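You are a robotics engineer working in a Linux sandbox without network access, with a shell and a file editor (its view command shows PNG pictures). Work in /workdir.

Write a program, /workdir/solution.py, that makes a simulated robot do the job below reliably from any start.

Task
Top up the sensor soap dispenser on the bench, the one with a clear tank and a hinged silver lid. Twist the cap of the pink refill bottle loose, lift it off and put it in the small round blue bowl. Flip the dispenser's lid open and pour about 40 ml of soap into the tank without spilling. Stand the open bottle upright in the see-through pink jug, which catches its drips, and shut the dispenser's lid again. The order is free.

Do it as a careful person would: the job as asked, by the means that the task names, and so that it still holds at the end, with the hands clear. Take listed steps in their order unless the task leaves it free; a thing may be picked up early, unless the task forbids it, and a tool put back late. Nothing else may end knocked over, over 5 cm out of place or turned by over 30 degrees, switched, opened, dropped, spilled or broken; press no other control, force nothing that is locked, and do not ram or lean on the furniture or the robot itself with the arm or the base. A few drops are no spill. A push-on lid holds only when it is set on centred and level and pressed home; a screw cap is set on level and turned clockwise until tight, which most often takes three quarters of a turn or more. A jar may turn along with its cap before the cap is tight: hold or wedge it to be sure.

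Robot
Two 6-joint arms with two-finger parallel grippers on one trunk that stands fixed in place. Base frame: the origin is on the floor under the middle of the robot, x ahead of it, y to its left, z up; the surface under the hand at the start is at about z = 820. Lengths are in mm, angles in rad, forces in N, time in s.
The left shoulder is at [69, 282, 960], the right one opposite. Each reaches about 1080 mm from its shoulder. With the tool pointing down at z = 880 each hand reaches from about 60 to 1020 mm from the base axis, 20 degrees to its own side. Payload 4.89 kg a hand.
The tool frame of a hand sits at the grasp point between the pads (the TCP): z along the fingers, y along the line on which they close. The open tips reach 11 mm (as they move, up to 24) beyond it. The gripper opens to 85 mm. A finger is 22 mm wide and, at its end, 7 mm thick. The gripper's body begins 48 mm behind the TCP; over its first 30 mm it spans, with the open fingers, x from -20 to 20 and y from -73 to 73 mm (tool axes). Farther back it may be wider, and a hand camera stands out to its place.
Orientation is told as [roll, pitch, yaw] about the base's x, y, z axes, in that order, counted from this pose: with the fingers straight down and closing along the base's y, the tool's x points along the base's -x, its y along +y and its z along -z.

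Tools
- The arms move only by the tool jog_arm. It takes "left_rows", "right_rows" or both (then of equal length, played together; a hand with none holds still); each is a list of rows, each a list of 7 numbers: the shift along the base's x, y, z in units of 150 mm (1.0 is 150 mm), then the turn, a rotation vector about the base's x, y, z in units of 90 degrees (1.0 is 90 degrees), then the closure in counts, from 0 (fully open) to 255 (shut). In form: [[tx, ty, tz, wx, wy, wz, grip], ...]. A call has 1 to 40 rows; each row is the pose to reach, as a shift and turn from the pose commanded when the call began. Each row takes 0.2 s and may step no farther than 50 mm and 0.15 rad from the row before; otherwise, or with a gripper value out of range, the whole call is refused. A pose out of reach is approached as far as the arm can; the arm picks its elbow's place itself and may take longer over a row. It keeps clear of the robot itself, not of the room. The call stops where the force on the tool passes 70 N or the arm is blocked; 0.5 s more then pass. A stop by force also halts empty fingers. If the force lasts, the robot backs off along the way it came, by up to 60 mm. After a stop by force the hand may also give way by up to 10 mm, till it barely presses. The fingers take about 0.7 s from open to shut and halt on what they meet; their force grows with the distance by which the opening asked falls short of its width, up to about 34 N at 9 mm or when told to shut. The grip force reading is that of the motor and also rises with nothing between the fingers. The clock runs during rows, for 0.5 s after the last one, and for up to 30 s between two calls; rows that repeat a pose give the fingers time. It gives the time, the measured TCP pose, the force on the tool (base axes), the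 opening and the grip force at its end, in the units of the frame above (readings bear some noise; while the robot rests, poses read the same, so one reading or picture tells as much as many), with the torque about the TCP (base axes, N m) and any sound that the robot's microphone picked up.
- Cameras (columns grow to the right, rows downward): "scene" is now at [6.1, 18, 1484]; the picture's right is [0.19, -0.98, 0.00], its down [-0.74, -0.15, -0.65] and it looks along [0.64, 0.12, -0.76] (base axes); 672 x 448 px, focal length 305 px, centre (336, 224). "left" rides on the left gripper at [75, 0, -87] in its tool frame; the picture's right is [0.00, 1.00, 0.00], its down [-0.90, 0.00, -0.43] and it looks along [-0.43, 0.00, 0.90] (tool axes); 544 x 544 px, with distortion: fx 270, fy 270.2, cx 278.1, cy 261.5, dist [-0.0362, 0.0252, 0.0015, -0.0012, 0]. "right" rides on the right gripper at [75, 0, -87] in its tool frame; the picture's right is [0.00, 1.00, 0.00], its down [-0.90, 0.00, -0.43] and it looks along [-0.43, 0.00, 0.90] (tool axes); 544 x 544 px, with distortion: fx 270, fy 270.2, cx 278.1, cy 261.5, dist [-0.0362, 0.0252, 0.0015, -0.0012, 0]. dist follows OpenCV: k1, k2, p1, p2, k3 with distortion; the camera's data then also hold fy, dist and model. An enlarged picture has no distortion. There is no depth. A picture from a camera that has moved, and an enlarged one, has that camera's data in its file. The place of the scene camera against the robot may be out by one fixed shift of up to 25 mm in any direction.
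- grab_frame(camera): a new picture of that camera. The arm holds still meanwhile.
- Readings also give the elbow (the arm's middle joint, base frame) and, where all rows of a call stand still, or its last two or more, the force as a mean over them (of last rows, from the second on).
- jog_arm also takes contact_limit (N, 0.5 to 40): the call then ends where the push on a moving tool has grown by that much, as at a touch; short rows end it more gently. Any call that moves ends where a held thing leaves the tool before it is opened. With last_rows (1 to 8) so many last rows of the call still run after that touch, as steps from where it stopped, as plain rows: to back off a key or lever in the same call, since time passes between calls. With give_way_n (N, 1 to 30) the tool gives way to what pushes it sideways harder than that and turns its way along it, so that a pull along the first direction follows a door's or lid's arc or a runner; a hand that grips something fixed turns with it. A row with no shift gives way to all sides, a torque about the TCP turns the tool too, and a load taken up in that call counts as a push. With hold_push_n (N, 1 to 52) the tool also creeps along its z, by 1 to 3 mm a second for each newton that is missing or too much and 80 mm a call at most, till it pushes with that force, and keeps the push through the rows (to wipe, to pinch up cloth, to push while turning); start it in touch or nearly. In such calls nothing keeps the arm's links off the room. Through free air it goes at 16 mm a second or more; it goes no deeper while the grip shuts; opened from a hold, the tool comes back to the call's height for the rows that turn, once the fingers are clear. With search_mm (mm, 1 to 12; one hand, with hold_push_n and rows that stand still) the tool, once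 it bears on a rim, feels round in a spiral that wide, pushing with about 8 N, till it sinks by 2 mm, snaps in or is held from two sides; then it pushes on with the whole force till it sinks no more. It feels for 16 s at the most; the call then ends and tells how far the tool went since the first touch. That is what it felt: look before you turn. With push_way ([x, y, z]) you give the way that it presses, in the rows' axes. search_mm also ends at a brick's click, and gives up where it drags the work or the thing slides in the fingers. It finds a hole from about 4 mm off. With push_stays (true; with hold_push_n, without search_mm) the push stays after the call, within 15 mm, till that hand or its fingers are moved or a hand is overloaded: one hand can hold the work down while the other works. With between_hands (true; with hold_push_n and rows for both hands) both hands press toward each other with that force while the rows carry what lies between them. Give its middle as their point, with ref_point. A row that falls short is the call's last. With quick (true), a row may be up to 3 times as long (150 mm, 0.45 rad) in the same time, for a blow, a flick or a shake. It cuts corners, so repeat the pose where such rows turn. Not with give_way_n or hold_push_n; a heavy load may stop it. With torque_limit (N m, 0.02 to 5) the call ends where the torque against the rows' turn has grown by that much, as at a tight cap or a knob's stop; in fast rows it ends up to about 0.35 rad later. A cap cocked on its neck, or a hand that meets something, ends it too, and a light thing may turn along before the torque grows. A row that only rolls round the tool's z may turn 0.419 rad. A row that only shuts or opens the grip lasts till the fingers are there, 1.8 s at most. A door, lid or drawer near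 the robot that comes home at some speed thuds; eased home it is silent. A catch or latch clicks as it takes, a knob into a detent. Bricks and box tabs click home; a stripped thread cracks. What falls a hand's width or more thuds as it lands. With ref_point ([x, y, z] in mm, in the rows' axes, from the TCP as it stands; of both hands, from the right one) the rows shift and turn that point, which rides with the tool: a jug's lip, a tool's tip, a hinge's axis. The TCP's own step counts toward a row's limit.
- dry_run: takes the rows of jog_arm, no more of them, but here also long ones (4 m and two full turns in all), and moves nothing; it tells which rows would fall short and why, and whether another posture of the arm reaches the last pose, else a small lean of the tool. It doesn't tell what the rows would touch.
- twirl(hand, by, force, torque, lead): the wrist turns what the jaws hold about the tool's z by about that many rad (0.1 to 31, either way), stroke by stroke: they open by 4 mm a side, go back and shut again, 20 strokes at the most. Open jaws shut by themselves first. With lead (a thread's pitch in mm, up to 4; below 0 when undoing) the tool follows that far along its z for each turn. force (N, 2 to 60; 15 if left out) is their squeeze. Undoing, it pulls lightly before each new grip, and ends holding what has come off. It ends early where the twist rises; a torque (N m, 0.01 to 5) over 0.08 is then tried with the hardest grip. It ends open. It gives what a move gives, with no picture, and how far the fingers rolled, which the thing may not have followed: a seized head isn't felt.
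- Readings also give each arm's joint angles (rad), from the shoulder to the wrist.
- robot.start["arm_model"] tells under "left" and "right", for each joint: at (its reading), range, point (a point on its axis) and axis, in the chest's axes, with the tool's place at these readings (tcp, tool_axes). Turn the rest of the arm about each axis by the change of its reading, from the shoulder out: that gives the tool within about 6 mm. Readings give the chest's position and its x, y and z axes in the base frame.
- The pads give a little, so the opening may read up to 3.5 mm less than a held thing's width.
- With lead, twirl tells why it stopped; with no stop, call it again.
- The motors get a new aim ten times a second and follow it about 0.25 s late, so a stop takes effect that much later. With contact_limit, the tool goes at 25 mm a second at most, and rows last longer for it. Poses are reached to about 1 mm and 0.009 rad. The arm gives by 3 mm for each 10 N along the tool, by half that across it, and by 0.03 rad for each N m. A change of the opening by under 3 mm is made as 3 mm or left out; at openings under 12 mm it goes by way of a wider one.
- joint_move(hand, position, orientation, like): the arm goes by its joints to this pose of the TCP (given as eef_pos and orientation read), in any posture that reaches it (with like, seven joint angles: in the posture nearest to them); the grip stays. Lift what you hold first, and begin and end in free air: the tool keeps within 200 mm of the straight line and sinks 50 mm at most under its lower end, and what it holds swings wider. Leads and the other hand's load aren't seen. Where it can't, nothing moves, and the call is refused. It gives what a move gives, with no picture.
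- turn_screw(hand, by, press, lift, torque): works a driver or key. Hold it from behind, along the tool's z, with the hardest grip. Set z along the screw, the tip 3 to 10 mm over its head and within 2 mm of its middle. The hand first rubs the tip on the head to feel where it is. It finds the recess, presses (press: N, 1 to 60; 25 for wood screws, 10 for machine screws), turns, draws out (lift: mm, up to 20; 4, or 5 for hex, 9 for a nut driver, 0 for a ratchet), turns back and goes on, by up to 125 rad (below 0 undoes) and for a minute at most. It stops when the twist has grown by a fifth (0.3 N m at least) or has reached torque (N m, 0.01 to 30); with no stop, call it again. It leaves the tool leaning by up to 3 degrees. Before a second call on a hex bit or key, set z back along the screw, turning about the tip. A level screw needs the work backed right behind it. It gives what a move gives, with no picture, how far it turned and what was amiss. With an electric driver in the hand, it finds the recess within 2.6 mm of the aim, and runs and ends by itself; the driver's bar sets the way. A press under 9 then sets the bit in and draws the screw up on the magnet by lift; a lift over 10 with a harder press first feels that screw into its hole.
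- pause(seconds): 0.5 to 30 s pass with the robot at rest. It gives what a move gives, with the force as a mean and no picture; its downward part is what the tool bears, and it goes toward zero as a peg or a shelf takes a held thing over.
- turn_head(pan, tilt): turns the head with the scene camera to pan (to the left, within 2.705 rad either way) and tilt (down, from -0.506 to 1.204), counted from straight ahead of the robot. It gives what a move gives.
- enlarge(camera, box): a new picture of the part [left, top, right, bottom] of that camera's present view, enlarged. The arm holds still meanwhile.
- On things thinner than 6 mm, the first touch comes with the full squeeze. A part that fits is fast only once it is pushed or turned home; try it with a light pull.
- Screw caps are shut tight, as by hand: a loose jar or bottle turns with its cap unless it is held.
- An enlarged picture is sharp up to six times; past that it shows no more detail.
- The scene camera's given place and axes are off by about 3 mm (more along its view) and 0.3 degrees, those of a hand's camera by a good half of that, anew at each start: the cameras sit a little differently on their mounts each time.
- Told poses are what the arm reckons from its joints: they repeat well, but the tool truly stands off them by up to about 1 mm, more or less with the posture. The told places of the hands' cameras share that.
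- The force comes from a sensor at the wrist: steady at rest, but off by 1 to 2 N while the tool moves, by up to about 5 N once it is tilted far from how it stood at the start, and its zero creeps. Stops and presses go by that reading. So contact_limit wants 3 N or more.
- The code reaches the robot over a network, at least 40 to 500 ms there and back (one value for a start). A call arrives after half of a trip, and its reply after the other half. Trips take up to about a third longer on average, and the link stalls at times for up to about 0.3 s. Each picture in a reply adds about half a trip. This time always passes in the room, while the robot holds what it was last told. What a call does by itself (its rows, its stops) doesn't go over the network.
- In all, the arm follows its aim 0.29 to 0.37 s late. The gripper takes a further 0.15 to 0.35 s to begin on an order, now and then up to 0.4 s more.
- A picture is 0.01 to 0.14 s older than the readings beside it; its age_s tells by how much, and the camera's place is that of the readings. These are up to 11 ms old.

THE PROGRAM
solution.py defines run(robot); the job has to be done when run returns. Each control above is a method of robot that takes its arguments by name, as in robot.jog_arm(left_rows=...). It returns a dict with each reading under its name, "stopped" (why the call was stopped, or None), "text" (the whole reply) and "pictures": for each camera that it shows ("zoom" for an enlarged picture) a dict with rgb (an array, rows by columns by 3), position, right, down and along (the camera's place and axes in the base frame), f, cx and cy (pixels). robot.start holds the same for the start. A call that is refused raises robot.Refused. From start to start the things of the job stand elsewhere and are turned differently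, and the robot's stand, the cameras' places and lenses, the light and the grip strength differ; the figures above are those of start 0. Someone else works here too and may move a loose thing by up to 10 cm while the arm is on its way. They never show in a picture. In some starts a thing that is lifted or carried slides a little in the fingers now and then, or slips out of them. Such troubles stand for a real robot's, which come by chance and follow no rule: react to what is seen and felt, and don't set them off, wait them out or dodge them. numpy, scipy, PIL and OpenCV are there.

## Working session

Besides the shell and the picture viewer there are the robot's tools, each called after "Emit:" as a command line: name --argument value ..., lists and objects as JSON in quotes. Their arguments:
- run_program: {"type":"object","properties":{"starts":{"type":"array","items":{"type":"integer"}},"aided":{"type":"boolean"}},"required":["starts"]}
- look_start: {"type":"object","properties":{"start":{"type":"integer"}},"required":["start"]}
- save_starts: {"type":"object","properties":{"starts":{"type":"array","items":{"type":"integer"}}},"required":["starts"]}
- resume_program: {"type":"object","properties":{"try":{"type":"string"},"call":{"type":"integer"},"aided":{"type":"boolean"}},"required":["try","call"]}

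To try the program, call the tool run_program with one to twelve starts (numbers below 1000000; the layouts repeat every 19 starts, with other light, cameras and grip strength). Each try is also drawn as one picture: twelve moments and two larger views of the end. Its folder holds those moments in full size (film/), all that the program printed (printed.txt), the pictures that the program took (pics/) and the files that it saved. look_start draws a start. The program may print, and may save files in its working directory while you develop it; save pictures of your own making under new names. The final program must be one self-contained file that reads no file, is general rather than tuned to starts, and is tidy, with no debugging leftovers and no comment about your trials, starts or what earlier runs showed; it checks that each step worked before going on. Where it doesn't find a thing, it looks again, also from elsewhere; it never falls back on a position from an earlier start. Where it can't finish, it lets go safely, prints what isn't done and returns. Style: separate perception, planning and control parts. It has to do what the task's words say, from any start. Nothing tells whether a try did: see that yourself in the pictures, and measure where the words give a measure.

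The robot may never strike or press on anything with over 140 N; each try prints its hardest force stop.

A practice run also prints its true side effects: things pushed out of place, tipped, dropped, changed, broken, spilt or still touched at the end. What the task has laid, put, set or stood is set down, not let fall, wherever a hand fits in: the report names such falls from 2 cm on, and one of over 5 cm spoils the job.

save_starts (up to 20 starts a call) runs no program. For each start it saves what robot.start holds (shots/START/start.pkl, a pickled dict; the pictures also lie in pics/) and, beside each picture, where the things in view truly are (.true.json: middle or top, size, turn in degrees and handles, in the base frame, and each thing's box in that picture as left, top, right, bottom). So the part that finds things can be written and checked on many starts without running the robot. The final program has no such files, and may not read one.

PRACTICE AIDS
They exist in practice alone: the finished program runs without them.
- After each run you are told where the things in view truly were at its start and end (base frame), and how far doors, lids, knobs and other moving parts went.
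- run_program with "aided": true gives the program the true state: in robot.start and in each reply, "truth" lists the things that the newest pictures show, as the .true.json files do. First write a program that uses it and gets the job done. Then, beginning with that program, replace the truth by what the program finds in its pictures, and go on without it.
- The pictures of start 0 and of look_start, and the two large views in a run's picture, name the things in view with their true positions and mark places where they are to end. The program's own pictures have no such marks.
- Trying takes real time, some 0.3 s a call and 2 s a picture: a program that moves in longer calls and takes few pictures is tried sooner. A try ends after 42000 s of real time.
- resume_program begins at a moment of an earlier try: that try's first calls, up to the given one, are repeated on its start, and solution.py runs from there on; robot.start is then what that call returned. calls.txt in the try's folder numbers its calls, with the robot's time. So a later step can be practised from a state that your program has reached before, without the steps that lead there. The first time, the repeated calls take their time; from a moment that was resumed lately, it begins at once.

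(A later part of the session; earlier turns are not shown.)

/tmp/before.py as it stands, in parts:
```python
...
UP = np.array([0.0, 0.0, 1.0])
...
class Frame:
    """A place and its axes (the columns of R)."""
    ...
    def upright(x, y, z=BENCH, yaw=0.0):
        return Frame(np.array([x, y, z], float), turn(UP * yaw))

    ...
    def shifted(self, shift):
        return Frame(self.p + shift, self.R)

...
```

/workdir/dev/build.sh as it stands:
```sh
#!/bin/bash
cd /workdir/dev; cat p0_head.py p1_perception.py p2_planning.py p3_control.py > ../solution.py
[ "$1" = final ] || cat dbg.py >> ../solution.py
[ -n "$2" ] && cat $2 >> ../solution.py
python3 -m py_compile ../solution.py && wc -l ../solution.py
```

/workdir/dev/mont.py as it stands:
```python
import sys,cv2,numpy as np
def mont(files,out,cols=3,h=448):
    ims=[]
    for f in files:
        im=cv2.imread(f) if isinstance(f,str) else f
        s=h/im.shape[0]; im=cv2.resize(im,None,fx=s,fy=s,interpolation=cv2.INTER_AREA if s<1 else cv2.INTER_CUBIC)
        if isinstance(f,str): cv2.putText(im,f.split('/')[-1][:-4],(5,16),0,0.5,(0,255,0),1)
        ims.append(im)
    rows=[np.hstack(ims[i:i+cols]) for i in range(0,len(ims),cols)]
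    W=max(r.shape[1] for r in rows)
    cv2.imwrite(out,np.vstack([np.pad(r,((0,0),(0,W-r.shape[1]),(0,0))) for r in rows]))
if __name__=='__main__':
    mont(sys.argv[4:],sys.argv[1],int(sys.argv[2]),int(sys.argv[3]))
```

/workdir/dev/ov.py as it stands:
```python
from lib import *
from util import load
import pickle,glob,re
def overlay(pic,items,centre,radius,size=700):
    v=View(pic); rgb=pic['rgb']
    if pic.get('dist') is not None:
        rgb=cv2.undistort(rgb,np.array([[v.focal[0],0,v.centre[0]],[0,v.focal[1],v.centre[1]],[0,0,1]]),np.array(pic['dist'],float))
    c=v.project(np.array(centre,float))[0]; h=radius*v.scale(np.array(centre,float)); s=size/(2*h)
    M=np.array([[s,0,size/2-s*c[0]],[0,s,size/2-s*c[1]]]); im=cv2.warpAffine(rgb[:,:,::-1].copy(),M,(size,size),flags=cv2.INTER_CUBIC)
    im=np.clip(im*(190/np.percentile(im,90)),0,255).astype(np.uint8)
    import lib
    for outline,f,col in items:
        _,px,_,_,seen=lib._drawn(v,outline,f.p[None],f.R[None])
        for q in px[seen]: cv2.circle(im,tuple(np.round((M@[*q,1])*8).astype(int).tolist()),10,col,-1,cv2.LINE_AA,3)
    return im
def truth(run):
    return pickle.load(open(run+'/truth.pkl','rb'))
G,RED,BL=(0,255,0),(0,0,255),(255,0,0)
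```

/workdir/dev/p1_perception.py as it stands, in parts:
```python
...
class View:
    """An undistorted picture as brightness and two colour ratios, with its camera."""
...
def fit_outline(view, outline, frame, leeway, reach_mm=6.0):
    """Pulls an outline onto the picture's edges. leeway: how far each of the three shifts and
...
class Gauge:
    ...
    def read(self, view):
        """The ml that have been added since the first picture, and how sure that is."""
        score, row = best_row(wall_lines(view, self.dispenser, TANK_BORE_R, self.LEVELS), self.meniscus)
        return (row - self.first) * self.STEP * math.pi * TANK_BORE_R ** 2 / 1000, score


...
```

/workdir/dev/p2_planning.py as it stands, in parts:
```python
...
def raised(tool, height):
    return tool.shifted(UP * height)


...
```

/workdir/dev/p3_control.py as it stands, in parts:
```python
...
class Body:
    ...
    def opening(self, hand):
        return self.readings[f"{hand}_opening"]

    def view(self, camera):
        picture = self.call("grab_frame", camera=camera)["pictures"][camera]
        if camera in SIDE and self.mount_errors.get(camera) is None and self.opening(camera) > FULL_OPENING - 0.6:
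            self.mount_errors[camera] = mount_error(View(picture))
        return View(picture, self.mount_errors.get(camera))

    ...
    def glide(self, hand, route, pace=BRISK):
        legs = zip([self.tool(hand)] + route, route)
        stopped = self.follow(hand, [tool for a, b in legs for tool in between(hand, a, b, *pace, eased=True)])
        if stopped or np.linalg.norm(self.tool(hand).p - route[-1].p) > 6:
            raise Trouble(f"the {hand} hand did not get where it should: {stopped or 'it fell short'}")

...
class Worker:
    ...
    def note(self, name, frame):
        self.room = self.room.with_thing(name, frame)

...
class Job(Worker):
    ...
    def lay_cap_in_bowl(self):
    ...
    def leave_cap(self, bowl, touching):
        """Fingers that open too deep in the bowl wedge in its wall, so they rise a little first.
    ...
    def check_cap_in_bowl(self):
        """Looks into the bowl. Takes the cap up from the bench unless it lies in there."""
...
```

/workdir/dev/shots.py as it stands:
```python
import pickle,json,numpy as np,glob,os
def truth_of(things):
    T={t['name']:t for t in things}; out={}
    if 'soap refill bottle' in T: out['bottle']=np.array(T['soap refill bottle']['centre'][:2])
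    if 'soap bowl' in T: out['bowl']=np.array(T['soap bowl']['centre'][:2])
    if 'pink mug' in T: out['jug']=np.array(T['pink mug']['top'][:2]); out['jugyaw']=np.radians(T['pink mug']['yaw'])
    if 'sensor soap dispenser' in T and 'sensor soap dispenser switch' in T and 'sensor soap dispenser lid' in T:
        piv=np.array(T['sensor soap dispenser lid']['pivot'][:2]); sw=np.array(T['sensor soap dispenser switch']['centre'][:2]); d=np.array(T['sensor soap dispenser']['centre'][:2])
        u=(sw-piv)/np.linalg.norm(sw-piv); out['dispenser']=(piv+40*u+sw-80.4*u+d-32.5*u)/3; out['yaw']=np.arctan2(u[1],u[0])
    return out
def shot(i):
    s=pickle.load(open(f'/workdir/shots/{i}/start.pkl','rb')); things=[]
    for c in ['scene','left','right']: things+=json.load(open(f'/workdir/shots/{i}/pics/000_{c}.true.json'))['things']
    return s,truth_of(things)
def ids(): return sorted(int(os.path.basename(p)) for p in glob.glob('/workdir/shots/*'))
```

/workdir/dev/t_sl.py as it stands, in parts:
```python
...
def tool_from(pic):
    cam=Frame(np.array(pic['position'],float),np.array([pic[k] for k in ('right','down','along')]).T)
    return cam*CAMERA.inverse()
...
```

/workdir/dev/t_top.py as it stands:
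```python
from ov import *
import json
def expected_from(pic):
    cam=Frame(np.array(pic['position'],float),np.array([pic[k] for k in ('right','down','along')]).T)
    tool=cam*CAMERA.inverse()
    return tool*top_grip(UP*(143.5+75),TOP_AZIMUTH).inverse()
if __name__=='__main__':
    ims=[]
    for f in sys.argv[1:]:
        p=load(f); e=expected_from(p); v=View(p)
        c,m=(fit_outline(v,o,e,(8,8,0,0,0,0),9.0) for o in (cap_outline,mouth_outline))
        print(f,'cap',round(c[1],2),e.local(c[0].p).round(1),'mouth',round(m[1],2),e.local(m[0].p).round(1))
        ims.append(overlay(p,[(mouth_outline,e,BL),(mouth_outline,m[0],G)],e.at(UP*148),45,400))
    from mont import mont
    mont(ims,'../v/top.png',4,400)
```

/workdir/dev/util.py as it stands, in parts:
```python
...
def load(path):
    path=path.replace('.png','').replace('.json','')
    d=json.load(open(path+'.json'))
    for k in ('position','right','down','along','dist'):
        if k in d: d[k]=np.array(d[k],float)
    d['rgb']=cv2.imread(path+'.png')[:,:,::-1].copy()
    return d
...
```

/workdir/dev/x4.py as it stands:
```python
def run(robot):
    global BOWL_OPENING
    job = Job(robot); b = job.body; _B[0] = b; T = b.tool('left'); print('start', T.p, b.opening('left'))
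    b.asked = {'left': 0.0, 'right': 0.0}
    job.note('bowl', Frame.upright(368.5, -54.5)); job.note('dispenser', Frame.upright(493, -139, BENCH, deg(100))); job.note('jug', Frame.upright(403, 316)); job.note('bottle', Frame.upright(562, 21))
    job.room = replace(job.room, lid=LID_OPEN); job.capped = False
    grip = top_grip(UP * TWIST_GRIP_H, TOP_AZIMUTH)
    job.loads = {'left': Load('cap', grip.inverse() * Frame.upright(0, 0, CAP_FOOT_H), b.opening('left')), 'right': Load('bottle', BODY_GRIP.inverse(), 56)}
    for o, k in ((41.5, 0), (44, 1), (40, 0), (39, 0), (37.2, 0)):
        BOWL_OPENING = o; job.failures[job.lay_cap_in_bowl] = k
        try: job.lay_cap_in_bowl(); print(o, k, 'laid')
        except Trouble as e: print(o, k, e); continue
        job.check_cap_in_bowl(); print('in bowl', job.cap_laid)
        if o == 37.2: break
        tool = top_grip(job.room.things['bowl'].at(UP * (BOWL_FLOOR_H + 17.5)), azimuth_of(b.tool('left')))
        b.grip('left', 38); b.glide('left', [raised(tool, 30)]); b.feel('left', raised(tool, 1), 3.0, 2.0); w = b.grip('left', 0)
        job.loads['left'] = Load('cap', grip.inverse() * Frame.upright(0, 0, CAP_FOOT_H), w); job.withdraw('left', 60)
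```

View /workdir/v/a.png

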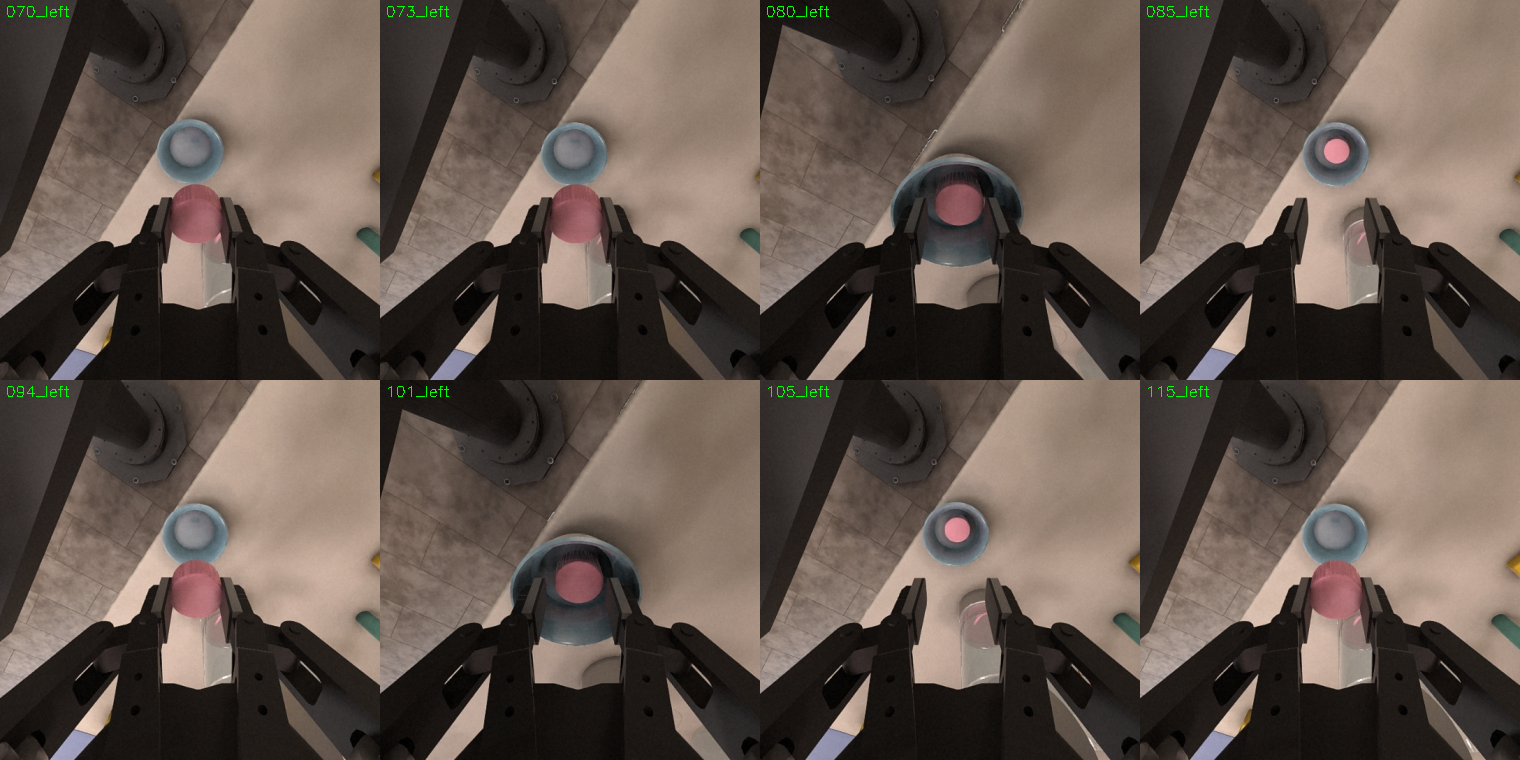

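```bash
cd /workdir/dev; python3 - <<'E'
s=open('x4.py').read()
s=s[:s.index("    for o, k in")]+'''    print('force', b.readings['left_contact_force'], b.readings['left_finger_force'])
    job.loads['left'] = replace(job.loads['left'], width=33.2)
    b.asked['left'] = 38.5
    bowl = Frame.upright(*T.p[:2]); job.note('bowl', bowl)
    carry, grip_ = job.carry, b.grip
    def skip_carry(*a): job.carry = carry
    def skip_grip(*a): b.grip = grip_
    job.carry, b.grip = skip_carry, skip_grip
    try: job.leave_cap(bowl, raised(T, -4)); print('no wedge seen')
    except Trouble as e:
        print('trouble:', e, b.opening('left')); job.failures[job.lay_cap_in_bowl] += 1
        b.view('left'); job.lay_cap_in_bowl()
    else: b.glide('left', [raised(T, 150)])
    job.check_cap_in_bowl(); print('in bowl', job.cap_laid)
'''
open('x6.py','w').write(s)
E
cd ..; dev/build.sh dev x6.py
```

```text
1654 ../solution.py
```

Emit:
resume_program --try "024_start105" --call 55

```text
start 105: the program ran to its end; ended at 172 s after 19 calls; force stops 0; side effects: soap refill is still touched; picture: runs/028_start105/film.png
truly, at the start (base frame, mm): soap refill bottle middle [562.0, 21.0, 894.0], turned -117.0 degrees; soap bowl middle [368.0, -55.0, 840.0], turned -17.0 degrees; sensor soap dispenser lid middle [493.0, -139.0, 975.0], turned to -0.0 degrees (shut 0.0, open 100.0); sensor soap dispenser middle [499.0, -169.0, 895.0], turned 11.0 degrees; pink mug top [403.0, 316.0, 824.0], turned -102.0 degrees; sensor soap dispenser switch middle [509.0, -216.0, 973.0], turned to -0.0 degrees (shut 0.0, open 24.0); soap refill bottle cap middle [562.0, 21.0, 961.0], turned -117.0 degrees; tumbler middle [670.0, -280.0, 868.0], turned -90.0 degrees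; measuring jug middle [684.0, -149.0, 883.0], turned -150.0 degrees; bath thermometer button middle [631.0, -380.0, 834.0], slid to -0.0 (shut 0.0, open 2.0); water mug middle [399.0, 298.0, 877.0], turned -102.0 degrees; bath thermometer middle [701.0, -380.0, 826.0], turned 0.0 degrees
truly, at the end (base frame, mm): soap refill bottle middle [517.0, -401.0, 1174.0], turned -135.0 degrees; soap bowl middle [368.0, -55.0, 840.0], turned -17.0 degrees; sensor soap dispenser lid middle [484.0, -88.0, 1013.0], turned to 96.7 degrees (shut 0.0, open 100.0); sensor soap dispenser middle [498.0, -167.0, 895.0], turned 10.0 degrees; pink mug top [403.0, 316.0, 824.0], turned -102.0 degrees; soap refill bottle cap middle [371.0, -54.0, 839.0], turned 46.0 degrees; sensor soap dispenser switch middle [506.0, -214.0, 973.0], turned to -0.0 degrees (shut 0.0, open 24.0); battery tester test button middle [645.0, 86.0, 839.0], slid to -0.0 (shut 0.0, open 2.0); electric toothbrush button middle [705.0, 0.0, 920.0], slid to -0.0 (shut 0.0, open 2.0); tumbler middle [670.0, -280.0, 868.0], turned -90.0 degrees; measuring jug middle [684.0, -149.0, 883.0], turned -150.0 degrees; electric toothbrush middle [720.0, 0.0, 931.0], turned -90.0 degrees; battery tester middle [645.0, 143.0, 829.0], turned -90.0 degrees; bath thermometer middle [701.0, -380.0, 826.0], turned 0.0 degrees; sponge middle [510.0, -580.0, 838.0]; water mug middle [399.0, 298.0, 877.0], turned -102.0 degrees
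truly, parts that move: sensor soap dispenser lid turns from 0 (shut) to 100 (open) degrees: -0 at the start, -0 to 96.7 on the way, 96.7 at the end; sensor soap dispenser switch turns from 0 (shut) to 24 (open) degrees: -0 at the start, -0 to -0 on the way, -0 at the end; bath thermometer button slides from 0 (shut) to 2 (open) mm: -0 at the start, -0 to -0 on the way, -0 at the end; electric toothbrush button slides from 0 (shut) to 2 (open) mm: -0 at the start, -0 to -0 on the way, -0 at the end; battery tester test button slides from 0 (shut) to 2 (open) mm: -0 at the start, -0 to -0 on the way, -0 at the end; make-up drawer slides from 0 (shut) to 495 (open) mm: 0 at the start, 0 to 0 on the way, 0 at the end
start [368.2 -54.9 855. ] 37.5
force [-1.2, 1.3, 0.5] 0.0
trouble: the bowl sticks to the fingers 32.8
in bowl True
```

```bash
cd /workdir; grep -E "feel|grip|bowl_lifted|TROUBLE|SOUND" runs/028_start105/log.txt | cut -c1-150; python3 dev/mont.py v/a.png 5 330 $(ls runs/028_start105/pics/*left.png | tail -5); cd dev; cat > t_bl.py <<'E'
from t_top import *
from t_sl import tool_from
for run in ('026','027','028'):
    for f in sorted(glob.glob(f'../runs/{run}_start105/pics/*left.png')):
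        p=load(f); T=tool_from(p)
        if not 866<T.p[2]<890: continue
        v=View(p); b=Frame.upright(*T.p[:2])
        print(f[8:],T.p[2].round(1),[round(fit_outline(v,bowl_outline,x,(4,4,2,0,0,0),4.0)[1],2) for x in (b,b.shifted(UP*16))])
E
python3 t_bl.py
```

```text
[2 t149] bowl_lifted True
[3 t151] feel left met False at [368.3, -55.1, 855.1] short 0.2
[4 t153] grip left 0 -> 32.8 F [-0.2, 1.2, 0.5]
[11 t164] feel left met True at [367.8, -51.5, 855.0] short 4.0
[13 t167] grip left 37 -> 36.8 F [0.2, 0.8, -1.4]
[15 t168] bowl_lifted False
026_start105/pics/080_left.png 879.9 [0.66, 0.25]
026_start105/pics/101_left.png 884.9 [0.64, 0.38]
026_start105/pics/121_left.png 880.5 [0.67, 0.28]
026_start105/pics/142_left.png 880.9 [0.66, 0.36]
026_start105/pics/162_left.png 881.2 [0.65, 0.29]
027_start105/pics/080_left.png 871.3 [0.61, 0.23]
027_start105/pics/101_left.png 872.7 [0.66, 0.26]
027_start105/pics/122_left.png 874.9 [0.65, 0.24]
027_start105/pics/142_left.png 879.3 [0.62, 0.31]
028_start105/pics/076_left.png 871.3 [0.36, 0.54]
028_start105/pics/091_left.png 883.4 [0.64, 0.29]
```

View /workdir/v/a.png

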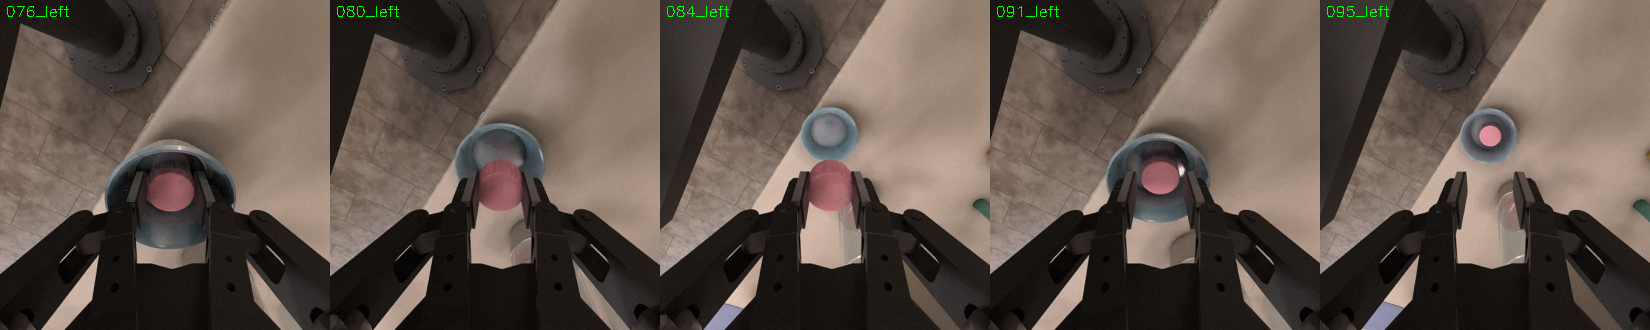

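```bash
cd /workdir; dev/build.sh final; cp solution.py dev/final_v3.py; awk 'length>120' solution.py | wc -l; cd dev; timeout 400 python3 mock.py 0 2 | tail -5
```

```text
1542 ../solution.py
0
38 trials; motion s, cpu s [236.   3.] [255.   4.]
```

Emit:
run_program --starts '[112,113,114,115,116,117,118,200,201,202,203,204]'

```text
start 112: the program ran to its end; ended at 361 s after 187 calls; force stops 0; side effects: none; picture: runs/029_start112/film.png
truly, at the start (base frame, mm): soap refill bottle middle [382.0, -37.0, 894.0], turned 7.0 degrees; soap bowl middle [370.0, 166.0, 840.0], turned -20.0 degrees; sensor soap dispenser lid middle [456.0, -236.0, 975.0], turned to -0.0 degrees (shut 0.0, open 100.0); sensor soap dispenser middle [449.0, -266.0, 895.0], turned -12.0 degrees; pink mug top [476.0, 504.0, 824.0], turned 149.0 degrees; sensor soap dispenser switch middle [439.0, -313.0, 973.0], turned to -0.0 degrees (shut 0.0, open 24.0); soap refill bottle cap middle [382.0, -37.0, 961.0], turned 7.0 degrees; tumbler middle [670.0, -230.0, 868.0], turned -90.0 degrees
truly, at the end (base frame, mm): soap refill bottle middle [477.0, 503.0, 898.0], turned 167.0 degrees; soap bowl middle [370.0, 166.0, 840.0], turned -20.0 degrees; sensor soap dispenser lid middle [456.0, -235.0, 975.0], turned to -0.0 degrees (shut 0.0, open 100.0); sensor soap dispenser middle [450.0, -266.0, 895.0], turned -12.0 degrees; pink mug top [476.0, 504.0, 824.0], turned 149.0 degrees; sensor soap dispenser switch middle [440.0, -312.0, 973.0], turned to -0.0 degrees (shut 0.0, open 24.0); water mug middle [461.0, 513.0, 877.0], turned 149.0 degrees; soap refill bottle cap middle [370.0, 169.0, 839.0], turned -152.0 degrees
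truly, parts that move: sensor soap dispenser lid turns from 0 (shut) to 100 (open) degrees: -0 at the start, -0 to 96.6 on the way, -0 at the end; sensor soap dispenser switch turns from 0 (shut) to 24 (open) degrees: -0 at the start, -0 to -0 on the way, -0 at the end; bath thermometer button slides from 0 (shut) to 2 (open) mm: -0 at the start, -0 to -0 on the way, -0 at the end; electric toothbrush button slides from 0 (shut) to 2 (open) mm: -0 at the start, -0 to -0 on the way, -0 at the end; make-up drawer slides from 0 (shut) to 495 (open) mm: 0 at the start, 0 to 0 on the way, 0 at the end; battery tester test button slides from 0 (shut) to 2 (open) mm: -0 at the start, -0 to -0 on the way, -0 at the end; battery tester minus spring slides from 0 (shut) to 3 (open) mm: -0 at the start, -0 to -0 on the way, -0 at the end; dental drawer slides from 0 (shut) to 495 (open) mm: 0 at the start, 0 to 0 on the way, 0 at the end
Done: about 39 ml of soap poured.

start 113: the program ran to its end; ended at 316 s after 183 calls; force stops 0; side effects: none; picture: runs/029_start113/film.png
truly, at the start (base frame, mm): soap refill bottle middle [626.0, -197.0, 894.0], turned 111.0 degrees; soap bowl middle [542.0, -34.0, 840.0], turned 114.0 degrees; sensor soap dispenser lid middle [559.0, -406.0, 975.0], turned to -0.0 degrees (shut 0.0, open 100.0); sensor soap dispenser middle [528.0, -408.0, 895.0], turned -86.0 degrees; pink mug top [606.0, 297.0, 824.0], turned -3.0 degrees; sensor soap dispenser switch middle [481.0, -412.0, 973.0], turned to -0.0 degrees (shut 0.0, open 24.0); soap refill bottle cap middle [626.0, -197.0, 961.0], turned 111.0 degrees; sponge middle [610.0, -630.0, 838.0]
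truly, at the end (base frame, mm): soap refill bottle middle [606.0, 300.0, 898.0], turned -145.0 degrees; soap bowl middle [542.0, -34.0, 840.0], turned 114.0 degrees; sensor soap dispenser lid middle [563.0, -406.0, 975.0], turned to -0.0 degrees (shut 0.0, open 100.0); sensor soap dispenser middle [532.0, -409.0, 895.0], turned -85.0 degrees; sensor soap dispenser switch middle [485.0, -413.0, 973.0], turned to -0.0 degrees (shut 0.0, open 24.0); water mug middle [624.0, 296.0, 877.0], turned -3.0 degrees
truly, parts that move: sensor soap dispenser lid turns from 0 (shut) to 100 (open) degrees: -0 at the start, -0 to 99.6 on the way, -0 at the end; sensor soap dispenser switch turns from 0 (shut) to 24 (open) degrees: -0 at the start, -0 to -0 on the way, -0 at the end; bath thermometer button slides from 0 (shut) to 2 (open) mm: -0 at the start, -0 to -0 on the way, -0 at the end; make-up drawer slides from 0 (shut) to 495 (open) mm: 0 at the start, 0 to 0 on the way, 0 at the end; electric toothbrush button slides from 0 (shut) to 2 (open) mm: -0 at the start, -0 to -0 on the way, -0 at the end; battery tester test button slides from 0 (shut) to 2 (open) mm: -0 at the start, -0 to -0 on the way, -0 at the end; battery tester minus spring slides from 0 (shut) to 3 (open) mm: -0 at the start, -0 to -0 on the way, -0 at the end; dental drawer slides from 0 (shut) to 495 (open) mm: 0 at the start, 0 to 0 on the way, 0 at the end
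Done: about 39 ml of soap poured.

start 114: the program ran to its end; ended at 374 s after 186 calls; force stops 0; side effects: none; picture: runs/029_start114/film.png
truly, at the start (base frame, mm): soap refill bottle middle [613.0, 84.0, 894.0], turned -129.0 degrees; soap bowl middle [421.0, 194.0, 840.0], turned 167.0 degrees; sensor soap dispenser lid middle [526.0, -53.0, 975.0], turned to -0.0 degrees (shut 0.0, open 100.0); sensor soap dispenser middle [533.0, -83.0, 895.0], turned 12.0 degrees; pink mug top [445.0, 428.0, 824.0], turned -34.0 degrees; sensor soap dispenser switch middle [542.0, -130.0, 973.0], turned to -0.0 degrees (shut 0.0, open 24.0); soap refill bottle cap middle [613.0, 84.0, 961.0], turned -129.0 degrees
truly, at the end (base frame, mm): soap refill bottle middle [444.0, 429.0, 898.0], turned -12.0 degrees; soap bowl middle [421.0, 194.0, 840.0], turned 167.0 degrees; sensor soap dispenser lid middle [527.0, -52.0, 975.0], turned to -0.0 degrees (shut 0.0, open 100.0); sensor soap dispenser middle [533.0, -82.0, 895.0], turned 11.0 degrees; pink mug top [445.0, 428.0, 824.0], turned -34.0 degrees; sensor soap dispenser switch middle [542.0, -129.0, 973.0], turned to -0.0 degrees (shut 0.0, open 24.0); water mug middle [460.0, 418.0, 877.0], turned -34.0 degrees; soap refill bottle cap middle [423.0, 195.0, 839.0], turned 43.0 degrees
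truly, parts that move: sensor soap dispenser lid turns from 0 (shut) to 100 (open) degrees: -0 at the start, -0 to 98.7 on the way, -0 at the end; sensor soap dispenser switch turns from 0 (shut) to 24 (open) degrees: -0 at the start, -0 to -0 on the way, -0 at the end; electric toothbrush button slides from 0 (shut) to 2 (open) mm: -0 at the start, -0 to -0 on the way, -0 at the end; battery tester test button slides from 0 (shut) to 2 (open) mm: -0 at the start, -0 to -0 on the way, -0 at the end; bath thermometer button slides from 0 (shut) to 2 (open) mm: -0 at the start, -0 to -0 on the way, -0 at the end; make-up drawer slides from 0 (shut) to 495 (open) mm: 0 at the start, 0 to 0 on the way, 0 at the end; battery tester minus spring slides from 0 (shut) to 3 (open) mm: -0 at the start, -0 to -0 on the way, -0 at the end; dental drawer slides from 0 (shut) to 495 (open) mm: 0 at the start, 0 to 0 on the way, 0 at the end
Done: about 39 ml of soap poured.

start 115: the program ran to its end; ended at 336 s after 199 calls; force stops 0; side effects: none; picture: runs/029_start115/film.png
truly, at the start (base frame, mm): soap refill bottle middle [614.0, -4.0, 894.0], turned -53.0 degrees; soap bowl middle [530.0, 173.0, 840.0], turned -11.0 degrees; sensor soap dispenser lid middle [515.0, -294.0, 975.0], turned to -0.0 degrees (shut 0.0, open 100.0); sensor soap dispenser middle [520.0, -325.0, 895.0], turned 9.0 degrees; pink mug top [573.0, 383.0, 824.0], turned -29.0 degrees; soap refill bottle cap middle [614.0, -4.0, 961.0], turned -53.0 degrees; sensor soap dispenser switch middle [528.0, -371.0, 973.0], turned to -0.0 degrees (shut 0.0, open 24.0)
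truly, at the end (base frame, mm): soap refill bottle middle [573.0, 382.0, 898.0], turned 44.0 degrees; soap bowl middle [530.0, 173.0, 840.0], turned -11.0 degrees; sensor soap dispenser lid middle [515.0, -293.0, 975.0], turned to -0.0 degrees (shut 0.0, open 100.0); sensor soap dispenser middle [520.0, -323.0, 895.0], turned 10.0 degrees; pink mug top [573.0, 383.0, 824.0], turned -29.0 degrees; sensor soap dispenser switch middle [528.0, -370.0, 973.0], turned to -0.0 degrees (shut 0.0, open 24.0); water mug middle [589.0, 374.0, 877.0], turned -29.0 degrees
truly, parts that move: sensor soap dispenser lid turns from 0 (shut) to 100 (open) degrees: -0 at the start, -0 to 98.1 on the way, -0 at the end; sensor soap dispenser switch turns from 0 (shut) to 24 (open) degrees: -0 at the start, -0 to -0 on the way, -0 at the end; bath thermometer button slides from 0 (shut) to 2 (open) mm: -0 at the start, -0 to -0 on the way, -0 at the end; make-up drawer slides from 0 (shut) to 495 (open) mm: 0 at the start, 0 to 0 on the way, 0 at the end; electric toothbrush button slides from 0 (shut) to 2 (open) mm: -0 at the start, -0 to -0 on the way, -0 at the end; battery tester test button slides from 0 (shut) to 2 (open) mm: -0 at the start, -0 to -0 on the way, -0 at the end; battery tester minus spring slides from 0 (shut) to 3 (open) mm: -0 at the start, -0 to -0 on the way, -0 at the end; dental drawer slides from 0 (shut) to 495 (open) mm: 0 at the start, 0 to 0 on the way, 0 at the end
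Done: about 40 ml of soap poured.

start 116: the program ran to its end; ended at 317 s after 184 calls; force stops 0; side effects: none; picture: runs/029_start116/film.png
truly, at the start (base frame, mm): soap refill bottle middle [557.0, -51.0, 894.0], turned 24.0 degrees; soap bowl middle [530.0, 48.0, 840.0], turned 15.0 degrees; sensor soap dispenser lid middle [504.0, -148.0, 975.0], turned to -0.0 degrees (shut 0.0, open 100.0); sensor soap dispenser middle [503.0, -179.0, 895.0], turned -1.0 degrees; pink mug top [462.0, 310.0, 824.0], turned 82.0 degrees; soap refill bottle cap middle [557.0, -51.0, 961.0], turned 24.0 degrees; sensor soap dispenser switch middle [502.0, -226.0, 973.0], turned to -0.0 degrees (shut 0.0, open 24.0); water mug middle [464.0, 328.0, 877.0], turned 82.0 degrees; battery tester test button middle [695.0, 86.0, 839.0], slid to -0.0 (shut 0.0, open 2.0); battery tester middle [695.0, 143.0, 829.0], turned -90.0 degrees; electric toothbrush middle [770.0, 0.0, 931.0], turned -90.0 degrees; rechargeable battery middle [780.0, 190.0, 845.0], turned -90.0 degrees
truly, at the end (base frame, mm): soap refill bottle middle [461.0, 312.0, 898.0], turned -172.0 degrees; soap bowl middle [530.0, 48.0, 840.0], turned 15.0 degrees; sensor soap dispenser lid middle [504.0, -145.0, 975.0], turned to -0.0 degrees (shut 0.0, open 100.0); sensor soap dispenser middle [503.0, -176.0, 895.0], turned -2.0 degrees; sensor soap dispenser switch middle [501.0, -223.0, 973.0], turned to -0.0 degrees (shut 0.0, open 24.0); water mug middle [464.0, 328.0, 877.0], turned 82.0 degrees
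truly, parts that move: sensor soap dispenser lid turns from 0 (shut) to 100 (open) degrees: -0 at the start, -0 to 100 on the way, -0 at the end; sensor soap dispenser switch turns from 0 (shut) to 24 (open) degrees: -0 at the start, -0 to -0 on the way, -0 at the end; battery tester test button slides from 0 (shut) to 2 (open) mm: -0 at the start, -0 to -0 on the way, -0 at the end; bath thermometer button slides from 0 (shut) to 2 (open) mm: -0 at the start, -0 to -0 on the way, -0 at the end; electric toothbrush button slides from 0 (shut) to 2 (open) mm: -0 at the start, -0 to -0 on the way, -0 at the end; make-up drawer slides from 0 (shut) to 495 (open) mm: 0 at the start, 0 to 0 on the way, 0 at the end; battery tester minus spring slides from 0 (shut) to 3 (open) mm: -0 at the start, -0 to -0 on the way, -0 at the end; dental drawer slides from 0 (shut) to 495 (open) mm: 0 at the start, 0 to 0 on the way, 0 at the end
Done: about 39 ml of soap poured.

start 117: the program ran to its end; ended at 342 s after 175 calls; force stops 0; side effects: none; picture: runs/029_start117/film.png
truly, at the start (base frame, mm): soap refill bottle middle [457.0, 84.0, 894.0], turned -139.0 degrees; soap bowl middle [475.0, 288.0, 840.0], turned 83.0 degrees; sensor soap dispenser lid middle [558.0, -230.0, 975.0], turned to -0.0 degrees (shut 0.0, open 100.0); sensor soap dispenser middle [553.0, -260.0, 895.0], turned -9.0 degrees; sensor soap dispenser switch middle [546.0, -307.0, 973.0], turned to -0.0 degrees (shut 0.0, open 24.0); soap refill bottle cap middle [457.0, 84.0, 961.0], turned -139.0 degrees
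truly, at the end (base frame, mm): soap refill bottle middle [525.0, 487.0, 898.0], turned -2.0 degrees; soap bowl middle [475.0, 288.0, 840.0], turned 83.0 degrees; sensor soap dispenser lid middle [557.0, -228.0, 975.0], turned to -0.0 degrees (shut 0.0, open 100.0); sensor soap dispenser middle [552.0, -259.0, 895.0], turned -9.0 degrees; pink mug top [525.0, 489.0, 824.0], turned -29.0 degrees; sensor soap dispenser switch middle [544.0, -306.0, 973.0], turned to -0.0 degrees (shut 0.0, open 24.0); soap refill bottle cap middle [475.0, 288.0, 839.0], turned 67.0 degrees; water mug middle [541.0, 480.0, 877.0], turned -29.0 degrees
truly, parts that move: sensor soap dispenser lid turns from 0 (shut) to 100 (open) degrees: -0 at the start, -0 to 97.1 on the way, -0 at the end; sensor soap dispenser switch turns from 0 (shut) to 24 (open) degrees: -0 at the start, -0 to -0 on the way, -0 at the end; bath thermometer button slides from 0 (shut) to 2 (open) mm: -0 at the start, -0 to -0 on the way, -0 at the end; electric toothbrush button slides from 0 (shut) to 2 (open) mm: -0 at the start, -0 to -0 on the way, -0 at the end; make-up drawer slides from 0 (shut) to 495 (open) mm: 0 at the start, 0 to 0 on the way, 0 at the end; battery tester test button slides from 0 (shut) to 2 (open) mm: -0 at the start, -0 to -0 on the way, -0 at the end; battery tester minus spring slides from 0 (shut) to 3 (open) mm: -0 at the start, -0 to -0 on the way, -0 at the end; dental drawer slides from 0 (shut) to 495 (open) mm: 0 at the start, 0 to 0 on the way, 0 at the end
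Done: about 39 ml of soap poured.

start 118: the program ran to its end; ended at 363 s after 197 calls; force stops 0; side effects: none; picture: runs/029_start118/film.png
truly, at the start (base frame, mm): soap refill bottle middle [508.0, -131.0, 894.0], turned 126.0 degrees; soap bowl middle [444.0, 65.0, 840.0], turned 39.0 degrees; sensor soap dispenser lid middle [561.0, -457.0, 975.0], turned to -0.0 degrees (shut 0.0, open 100.0); sensor soap dispenser middle [552.0, -427.0, 895.0], turned -164.0 degrees; pink mug top [501.0, 361.0, 824.0], turned 46.0 degrees; soap refill bottle cap middle [508.0, -131.0, 961.0], turned 126.0 degrees; sensor soap dispenser switch middle [539.0, -382.0, 973.0], turned to -0.0 degrees (shut 0.0, open 24.0); electric toothbrush button middle [755.0, 0.0, 920.0], slid to -0.0 (shut 0.0, open 2.0); electric toothbrush middle [770.0, 0.0, 931.0], turned -90.0 degrees; measuring jug middle [734.0, -149.0, 883.0], turned -150.0 degrees; battery tester test button middle [695.0, 86.0, 839.0], slid to -0.0 (shut 0.0, open 2.0); battery tester middle [695.0, 143.0, 829.0], turned -90.0 degrees
truly, at the end (base frame, mm): soap refill bottle middle [495.0, 364.0, 898.0], turned -103.0 degrees; soap bowl middle [444.0, 65.0, 840.0], turned 39.0 degrees; sensor soap dispenser lid middle [561.0, -458.0, 975.0], turned to -0.0 degrees (shut 0.0, open 100.0); sensor soap dispenser middle [552.0, -428.0, 895.0], turned -165.0 degrees; sensor soap dispenser switch middle [540.0, -382.0, 973.0], turned to -0.0 degrees (shut 0.0, open 24.0); water mug middle [513.0, 374.0, 877.0], turned 46.0 degrees
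truly, parts that move: sensor soap dispenser lid turns from 0 (shut) to 100 (open) degrees: -0 at the start, -0 to 95.4 on the way, -0 at the end; sensor soap dispenser switch turns from 0 (shut) to 24 (open) degrees: -0 at the start, -0 to -0 on the way, -0 at the end; electric toothbrush button slides from 0 (shut) to 2 (open) mm: -0 at the start, -0 to -0 on the way, -0 at the end; battery tester test button slides from 0 (shut) to 2 (open) mm: -0 at the start, -0 to -0 on the way, -0 at the end; bath thermometer button slides from 0 (shut) to 2 (open) mm: -0 at the start, -0 to -0 on the way, -0 at the end; make-up drawer slides from 0 (shut) to 495 (open) mm: 0 at the start, 0 to 0 on the way, 0 at the end; battery tester minus spring slides from 0 (shut) to 3 (open) mm: -0 at the start, -0 to -0 on the way, -0 at the end; wax warmer dial turns from 0 (shut) to 160 (open) degrees: 0 at the start, 0 to 0 on the way, 0 at the end
Done: about 39 ml of soap poured.

start 200: the program ran to its end; ended at 336 s after 166 calls; force stops 0; side effects: none; picture: runs/029_start200/film.png
truly, at the start (base frame, mm): soap refill bottle middle [562.0, 21.0, 894.0], turned -117.0 degrees; soap bowl middle [368.0, -55.0, 840.0], turned -17.0 degrees; sensor soap dispenser lid middle [493.0, -139.0, 975.0], turned to -0.0 degrees (shut 0.0, open 100.0); sensor soap dispenser middle [499.0, -169.0, 895.0], turned 11.0 degrees; pink mug top [403.0, 316.0, 824.0], turned -102.0 degrees; sensor soap dispenser switch middle [509.0, -216.0, 973.0], turned to -0.0 degrees (shut 0.0, open 24.0); soap refill bottle cap middle [562.0, 21.0, 961.0], turned -117.0 degrees; tumbler middle [670.0, -280.0, 868.0], turned -90.0 degrees; measuring jug middle [684.0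, -149.0, 883.0], turned -150.0 degrees; bath thermometer button middle [631.0, -380.0, 834.0], slid to -0.0 (shut 0.0, open 2.0); bath thermometer middle [701.0, -380.0, 826.0], turned 0.0 degrees
truly, at the end (base frame, mm): soap refill bottle middle [402.0, 317.0, 898.0], turned 9.0 degrees; soap bowl middle [368.0, -55.0, 840.0], turned -17.0 degrees; sensor soap dispenser lid middle [493.0, -138.0, 975.0], turned to -0.0 degrees (shut 0.0, open 100.0); sensor soap dispenser middle [499.0, -168.0, 895.0], turned 12.0 degrees; pink mug top [403.0, 316.0, 824.0], turned -101.0 degrees; sensor soap dispenser switch middle [509.0, -215.0, 973.0], turned to -0.0 degrees (shut 0.0, open 24.0); water mug middle [399.0, 298.0, 877.0], turned -101.0 degrees
truly, parts that move: sensor soap dispenser lid turns from 0 (shut) to 100 (open) degrees: -0 at the start, -0 to 97.2 on the way, -0 at the end; sensor soap dispenser switch turns from 0 (shut) to 24 (open) degrees: -0 at the start, -0 to -0 on the way, -0 at the end; bath thermometer button slides from 0 (shut) to 2 (open) mm: -0 at the start, -0 to -0 on the way, -0 at the end; electric toothbrush button slides from 0 (shut) to 2 (open) mm: -0 at the start, -0 to -0 on the way, -0 at the end; battery tester test button slides from 0 (shut) to 2 (open) mm: -0 at the start, -0 to -0 on the way, -0 at the end; make-up drawer slides from 0 (shut) to 495 (open) mm: 0 at the start, 0 to 0 on the way, 0 at the end; battery tester minus spring slides from 0 (shut) to 3 (open) mm: -0 at the start, -0 to -0 on the way, -0 at the end; dental drawer slides from 0 (shut) to 495 (open) mm: 0 at the start, 0 to 0 on the way, 0 at the end
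Done: about 40 ml of soap poured.

start 201: the program ran to its end; ended at 328 s after 191 calls; force stops 0; side effects: none; picture: runs/029_start201/film.png
truly, at the start (base frame, mm): soap refill bottle middle [619.0, 15.0, 894.0], turned 98.0 degrees; soap bowl middle [439.0, 116.0, 840.0], turned 155.0 degrees; sensor soap dispenser lid middle [576.0, -427.0, 975.0], turned to -0.0 degrees (shut 0.0, open 100.0); sensor soap dispenser middle [546.0, -433.0, 895.0], turned -79.0 degrees; sensor soap dispenser switch middle [499.0, -443.0, 973.0], turned to -0.0 degrees (shut 0.0, open 24.0); soap refill bottle cap middle [619.0, 15.0, 961.0], turned 98.0 degrees
truly, at the end (base frame, mm): soap refill bottle middle [496.0, 394.0, 898.0], turned -163.0 degrees; soap bowl middle [439.0, 116.0, 840.0], turned 155.0 degrees; sensor soap dispenser lid middle [578.0, -427.0, 975.0], turned to -0.0 degrees (shut 0.0, open 100.0); sensor soap dispenser middle [547.0, -433.0, 895.0], turned -79.0 degrees; pink mug top [500.0, 394.0, 824.0], turned -97.0 degrees; sensor soap dispenser switch middle [501.0, -442.0, 973.0], turned to -0.0 degrees (shut 0.0, open 24.0); water mug middle [498.0, 376.0, 877.0], turned -97.0 degrees
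truly, parts that move: sensor soap dispenser lid turns from 0 (shut) to 100 (open) degrees: -0 at the start, -0 to 96 on the way, -0 at the end; sensor soap dispenser switch turns from 0 (shut) to 24 (open) degrees: -0 at the start, -0 to -0 on the way, -0 at the end; bath thermometer button slides from 0 (shut) to 2 (open) mm: -0 at the start, -0 to -0 on the way, -0 at the end; make-up drawer slides from 0 (shut) to 495 (open) mm: 0 at the start, 0 to 0 on the way, 0 at the end; electric toothbrush button slides from 0 (shut) to 2 (open) mm: -0 at the start, -0 to -0 on the way, -0 at the end; battery tester test button slides from 0 (shut) to 2 (open) mm: -0 at the start, -0 to -0 on the way, -0 at the end; battery tester minus spring slides from 0 (shut) to 3 (open) mm: -0 at the start, -0 to -0 on the way, -0 at the end; dental drawer slides from 0 (shut) to 495 (open) mm: 0 at the start, 0 to 0 on the way, 0 at the end
Done: about 42 ml of soap poured.

start 202: the program ran to its end; ended at 374 s after 188 calls; force stops 0; side effects: none; picture: runs/029_start202/film.png
truly, at the start (base frame, mm): soap refill bottle middle [424.0, 120.0, 894.0], turned -77.0 degrees; soap bowl middle [567.0, 97.0, 840.0], turned 158.0 degrees; sensor soap dispenser lid middle [557.0, -319.0, 975.0], turned to -0.0 degrees (shut 0.0, open 100.0); sensor soap dispenser middle [530.0, -305.0, 895.0], turned -117.0 degrees; soap refill bottle cap middle [424.0, 120.0, 961.0], turned -77.0 degrees; sensor soap dispenser switch middle [487.0, -283.0, 973.0], turned to -0.0 degrees (shut 0.0, open 24.0); water mug middle [522.0, 292.0, 877.0], turned -54.0 degrees
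truly, at the end (base frame, mm): soap refill bottle middle [508.0, 311.0, 898.0], turned 38.0 degrees; soap bowl middle [567.0, 99.0, 840.0], turned 157.0 degrees; sensor soap dispenser lid middle [558.0, -320.0, 975.0], turned to -0.0 degrees (shut 0.0, open 100.0); sensor soap dispenser middle [530.0, -305.0, 895.0], turned -117.0 degrees; sensor soap dispenser switch middle [488.0, -284.0, 973.0], turned to -0.0 degrees (shut 0.0, open 24.0); water mug middle [522.0, 292.0, 877.0], turned -54.0 degrees
truly, parts that move: sensor soap dispenser lid turns from 0 (shut) to 100 (open) degrees: -0 at the start, -0 to 96 on the way, -0 at the end; sensor soap dispenser switch turns from 0 (shut) to 24 (open) degrees: -0 at the start, -0 to -0 on the way, -0 at the end; bath thermometer button slides from 0 (shut) to 2 (open) mm: -0 at the start, -0 to -0 on the way, -0 at the end; make-up drawer slides from 0 (shut) to 495 (open) mm: 0 at the start, 0 to 0 on the way, 0 at the end; battery tester minus spring slides from 0 (shut) to 3 (open) mm: -0 at the start, -0 to -0 on the way, -0 at the end; electric toothbrush button slides from 0 (shut) to 2 (open) mm: -0 at the start, -0 to -0 on the way, -0 at the end; battery tester test button slides from 0 (shut) to 2 (open) mm: -0 at the start, -0 to -0 on the way, -0 at the end
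Done: about 40 ml of soap poured.

start 203: the program ran to its end; ended at 396 s after 185 calls; force stops 0; side effects: none; picture: runs/029_start203/film.png
truly, at the start (base frame, mm): soap refill bottle middle [651.0, 284.0, 894.0], turned -31.0 degrees; soap bowl middle [509.0, 80.0, 840.0], turned 67.0 degrees; sensor soap dispenser lid middle [490.0, -346.0, 975.0], turned to -0.0 degrees (shut 0.0, open 100.0); sensor soap dispenser middle [499.0, -316.0, 895.0], turned 165.0 degrees; pink mug top [553.0, 460.0, 824.0], turned -132.0 degrees; sensor soap dispenser switch middle [511.0, -270.0, 973.0], turned to -0.0 degrees (shut 0.0, open 24.0); soap refill bottle cap middle [651.0, 284.0, 961.0], turned -32.0 degrees; tumbler middle [770.0, -230.0, 868.0], turned -90.0 degrees; bath thermometer button middle [731.0, -330.0, 834.0], slid to -0.0 (shut 0.0, open 2.0)
truly, at the end (base frame, mm): soap refill bottle middle [552.0, 462.0, 898.0], turned 80.0 degrees; soap bowl middle [509.0, 80.0, 840.0], turned 67.0 degrees; sensor soap dispenser lid middle [490.0, -347.0, 975.0], turned to -0.0 degrees (shut 0.0, open 100.0); sensor soap dispenser middle [498.0, -317.0, 895.0], turned 166.0 degrees; sensor soap dispenser switch middle [509.0, -271.0, 973.0], turned to -0.0 degrees (shut 0.0, open 24.0); water mug middle [541.0, 447.0, 877.0], turned -132.0 degrees
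truly, parts that move: sensor soap dispenser lid turns from 0 (shut) to 100 (open) degrees: -0 at the start, -0 to 96.6 on the way, -0 at the end; sensor soap dispenser switch turns from 0 (shut) to 24 (open) degrees: -0 at the start, -0 to -0 on the way, -0 at the end; bath thermometer button slides from 0 (shut) to 2 (open) mm: -0 at the start, -0 to -0 on the way, -0 at the end; make-up drawer slides from 0 (shut) to 495 (open) mm: 0 at the start, 0 to 0 on the way, 0 at the end; battery tester test button slides from 0 (shut) to 2 (open) mm: -0 at the start, -0 to -0 on the way, -0 at the end; electric toothbrush button slides from 0 (shut) to 2 (open) mm: -0 at the start, -0 to -0 on the way, -0 at the end; battery tester minus spring slides from 0 (shut) to 3 (open) mm: -0 at the start, -0 to -0 on the way, -0 at the end; wax warmer dial turns from 0 (shut) to 160 (open) degrees: 0 at the start, 0 to 0 on the way, 0 at the end
Done: about 41 ml of soap poured.

start 204: the program ran to its end; ended at 346 s after 191 calls; force stops 0; side effects: none; picture: runs/029_start204/film.png
truly, at the start (base frame, mm): soap refill bottle middle [538.0, 67.0, 894.0], turned 174.0 degrees; soap bowl middle [370.0, 48.0, 840.0], turned -5.0 degrees; sensor soap dispenser lid middle [446.0, -120.0, 975.0], turned to -0.0 degrees (shut 0.0, open 100.0); sensor soap dispenser middle [467.0, -143.0, 895.0], turned 43.0 degrees; pink mug top [439.0, 314.0, 824.0], turned -6.0 degrees; sensor soap dispenser switch middle [500.0, -178.0, 973.0], turned to -0.0 degrees (shut 0.0, open 24.0); soap refill bottle cap middle [538.0, 67.0, 961.0], turned 174.0 degrees
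truly, at the end (base frame, mm): soap refill bottle middle [437.0, 315.0, 898.0], turned -67.0 degrees; soap bowl middle [371.0, 49.0, 840.0], turned -5.0 degrees; sensor soap dispenser lid middle [446.0, -119.0, 975.0], turned to -0.0 degrees (shut 0.0, open 100.0); sensor soap dispenser middle [467.0, -143.0, 895.0], turned 42.0 degrees; sensor soap dispenser switch middle [498.0, -178.0, 973.0], turned to -0.0 degrees (shut 0.0, open 24.0); water mug middle [457.0, 312.0, 877.0], turned -6.0 degrees
truly, parts that move: sensor soap dispenser lid turns from 0 (shut) to 100 (open) degrees: -0 at the start, -0 to 97 on the way, -0 at the end; sensor soap dispenser switch turns from 0 (shut) to 24 (open) degrees: -0 at the start, -0 to -0 on the way, -0 at the end; electric toothbrush button slides from 0 (shut) to 2 (open) mm: -0 at the start, -0 to -0 on the way, -0 at the end; bath thermometer button slides from 0 (shut) to 2 (open) mm: -0 at the start, -0 to -0 on the way, -0 at the end; battery tester test button slides from 0 (shut) to 2 (open) mm: -0 at the start, -0 to -0 on the way, -0 at the end; make-up drawer slides from 0 (shut) to 495 (open) mm: 0 at the start, 0 to 0 on the way, 0 at the end; battery tester minus spring slides from 0 (shut) to 3 (open) mm: -0 at the start, -0 to -0 on the way, -0 at the end
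Done: about 39 ml of soap poured.
```

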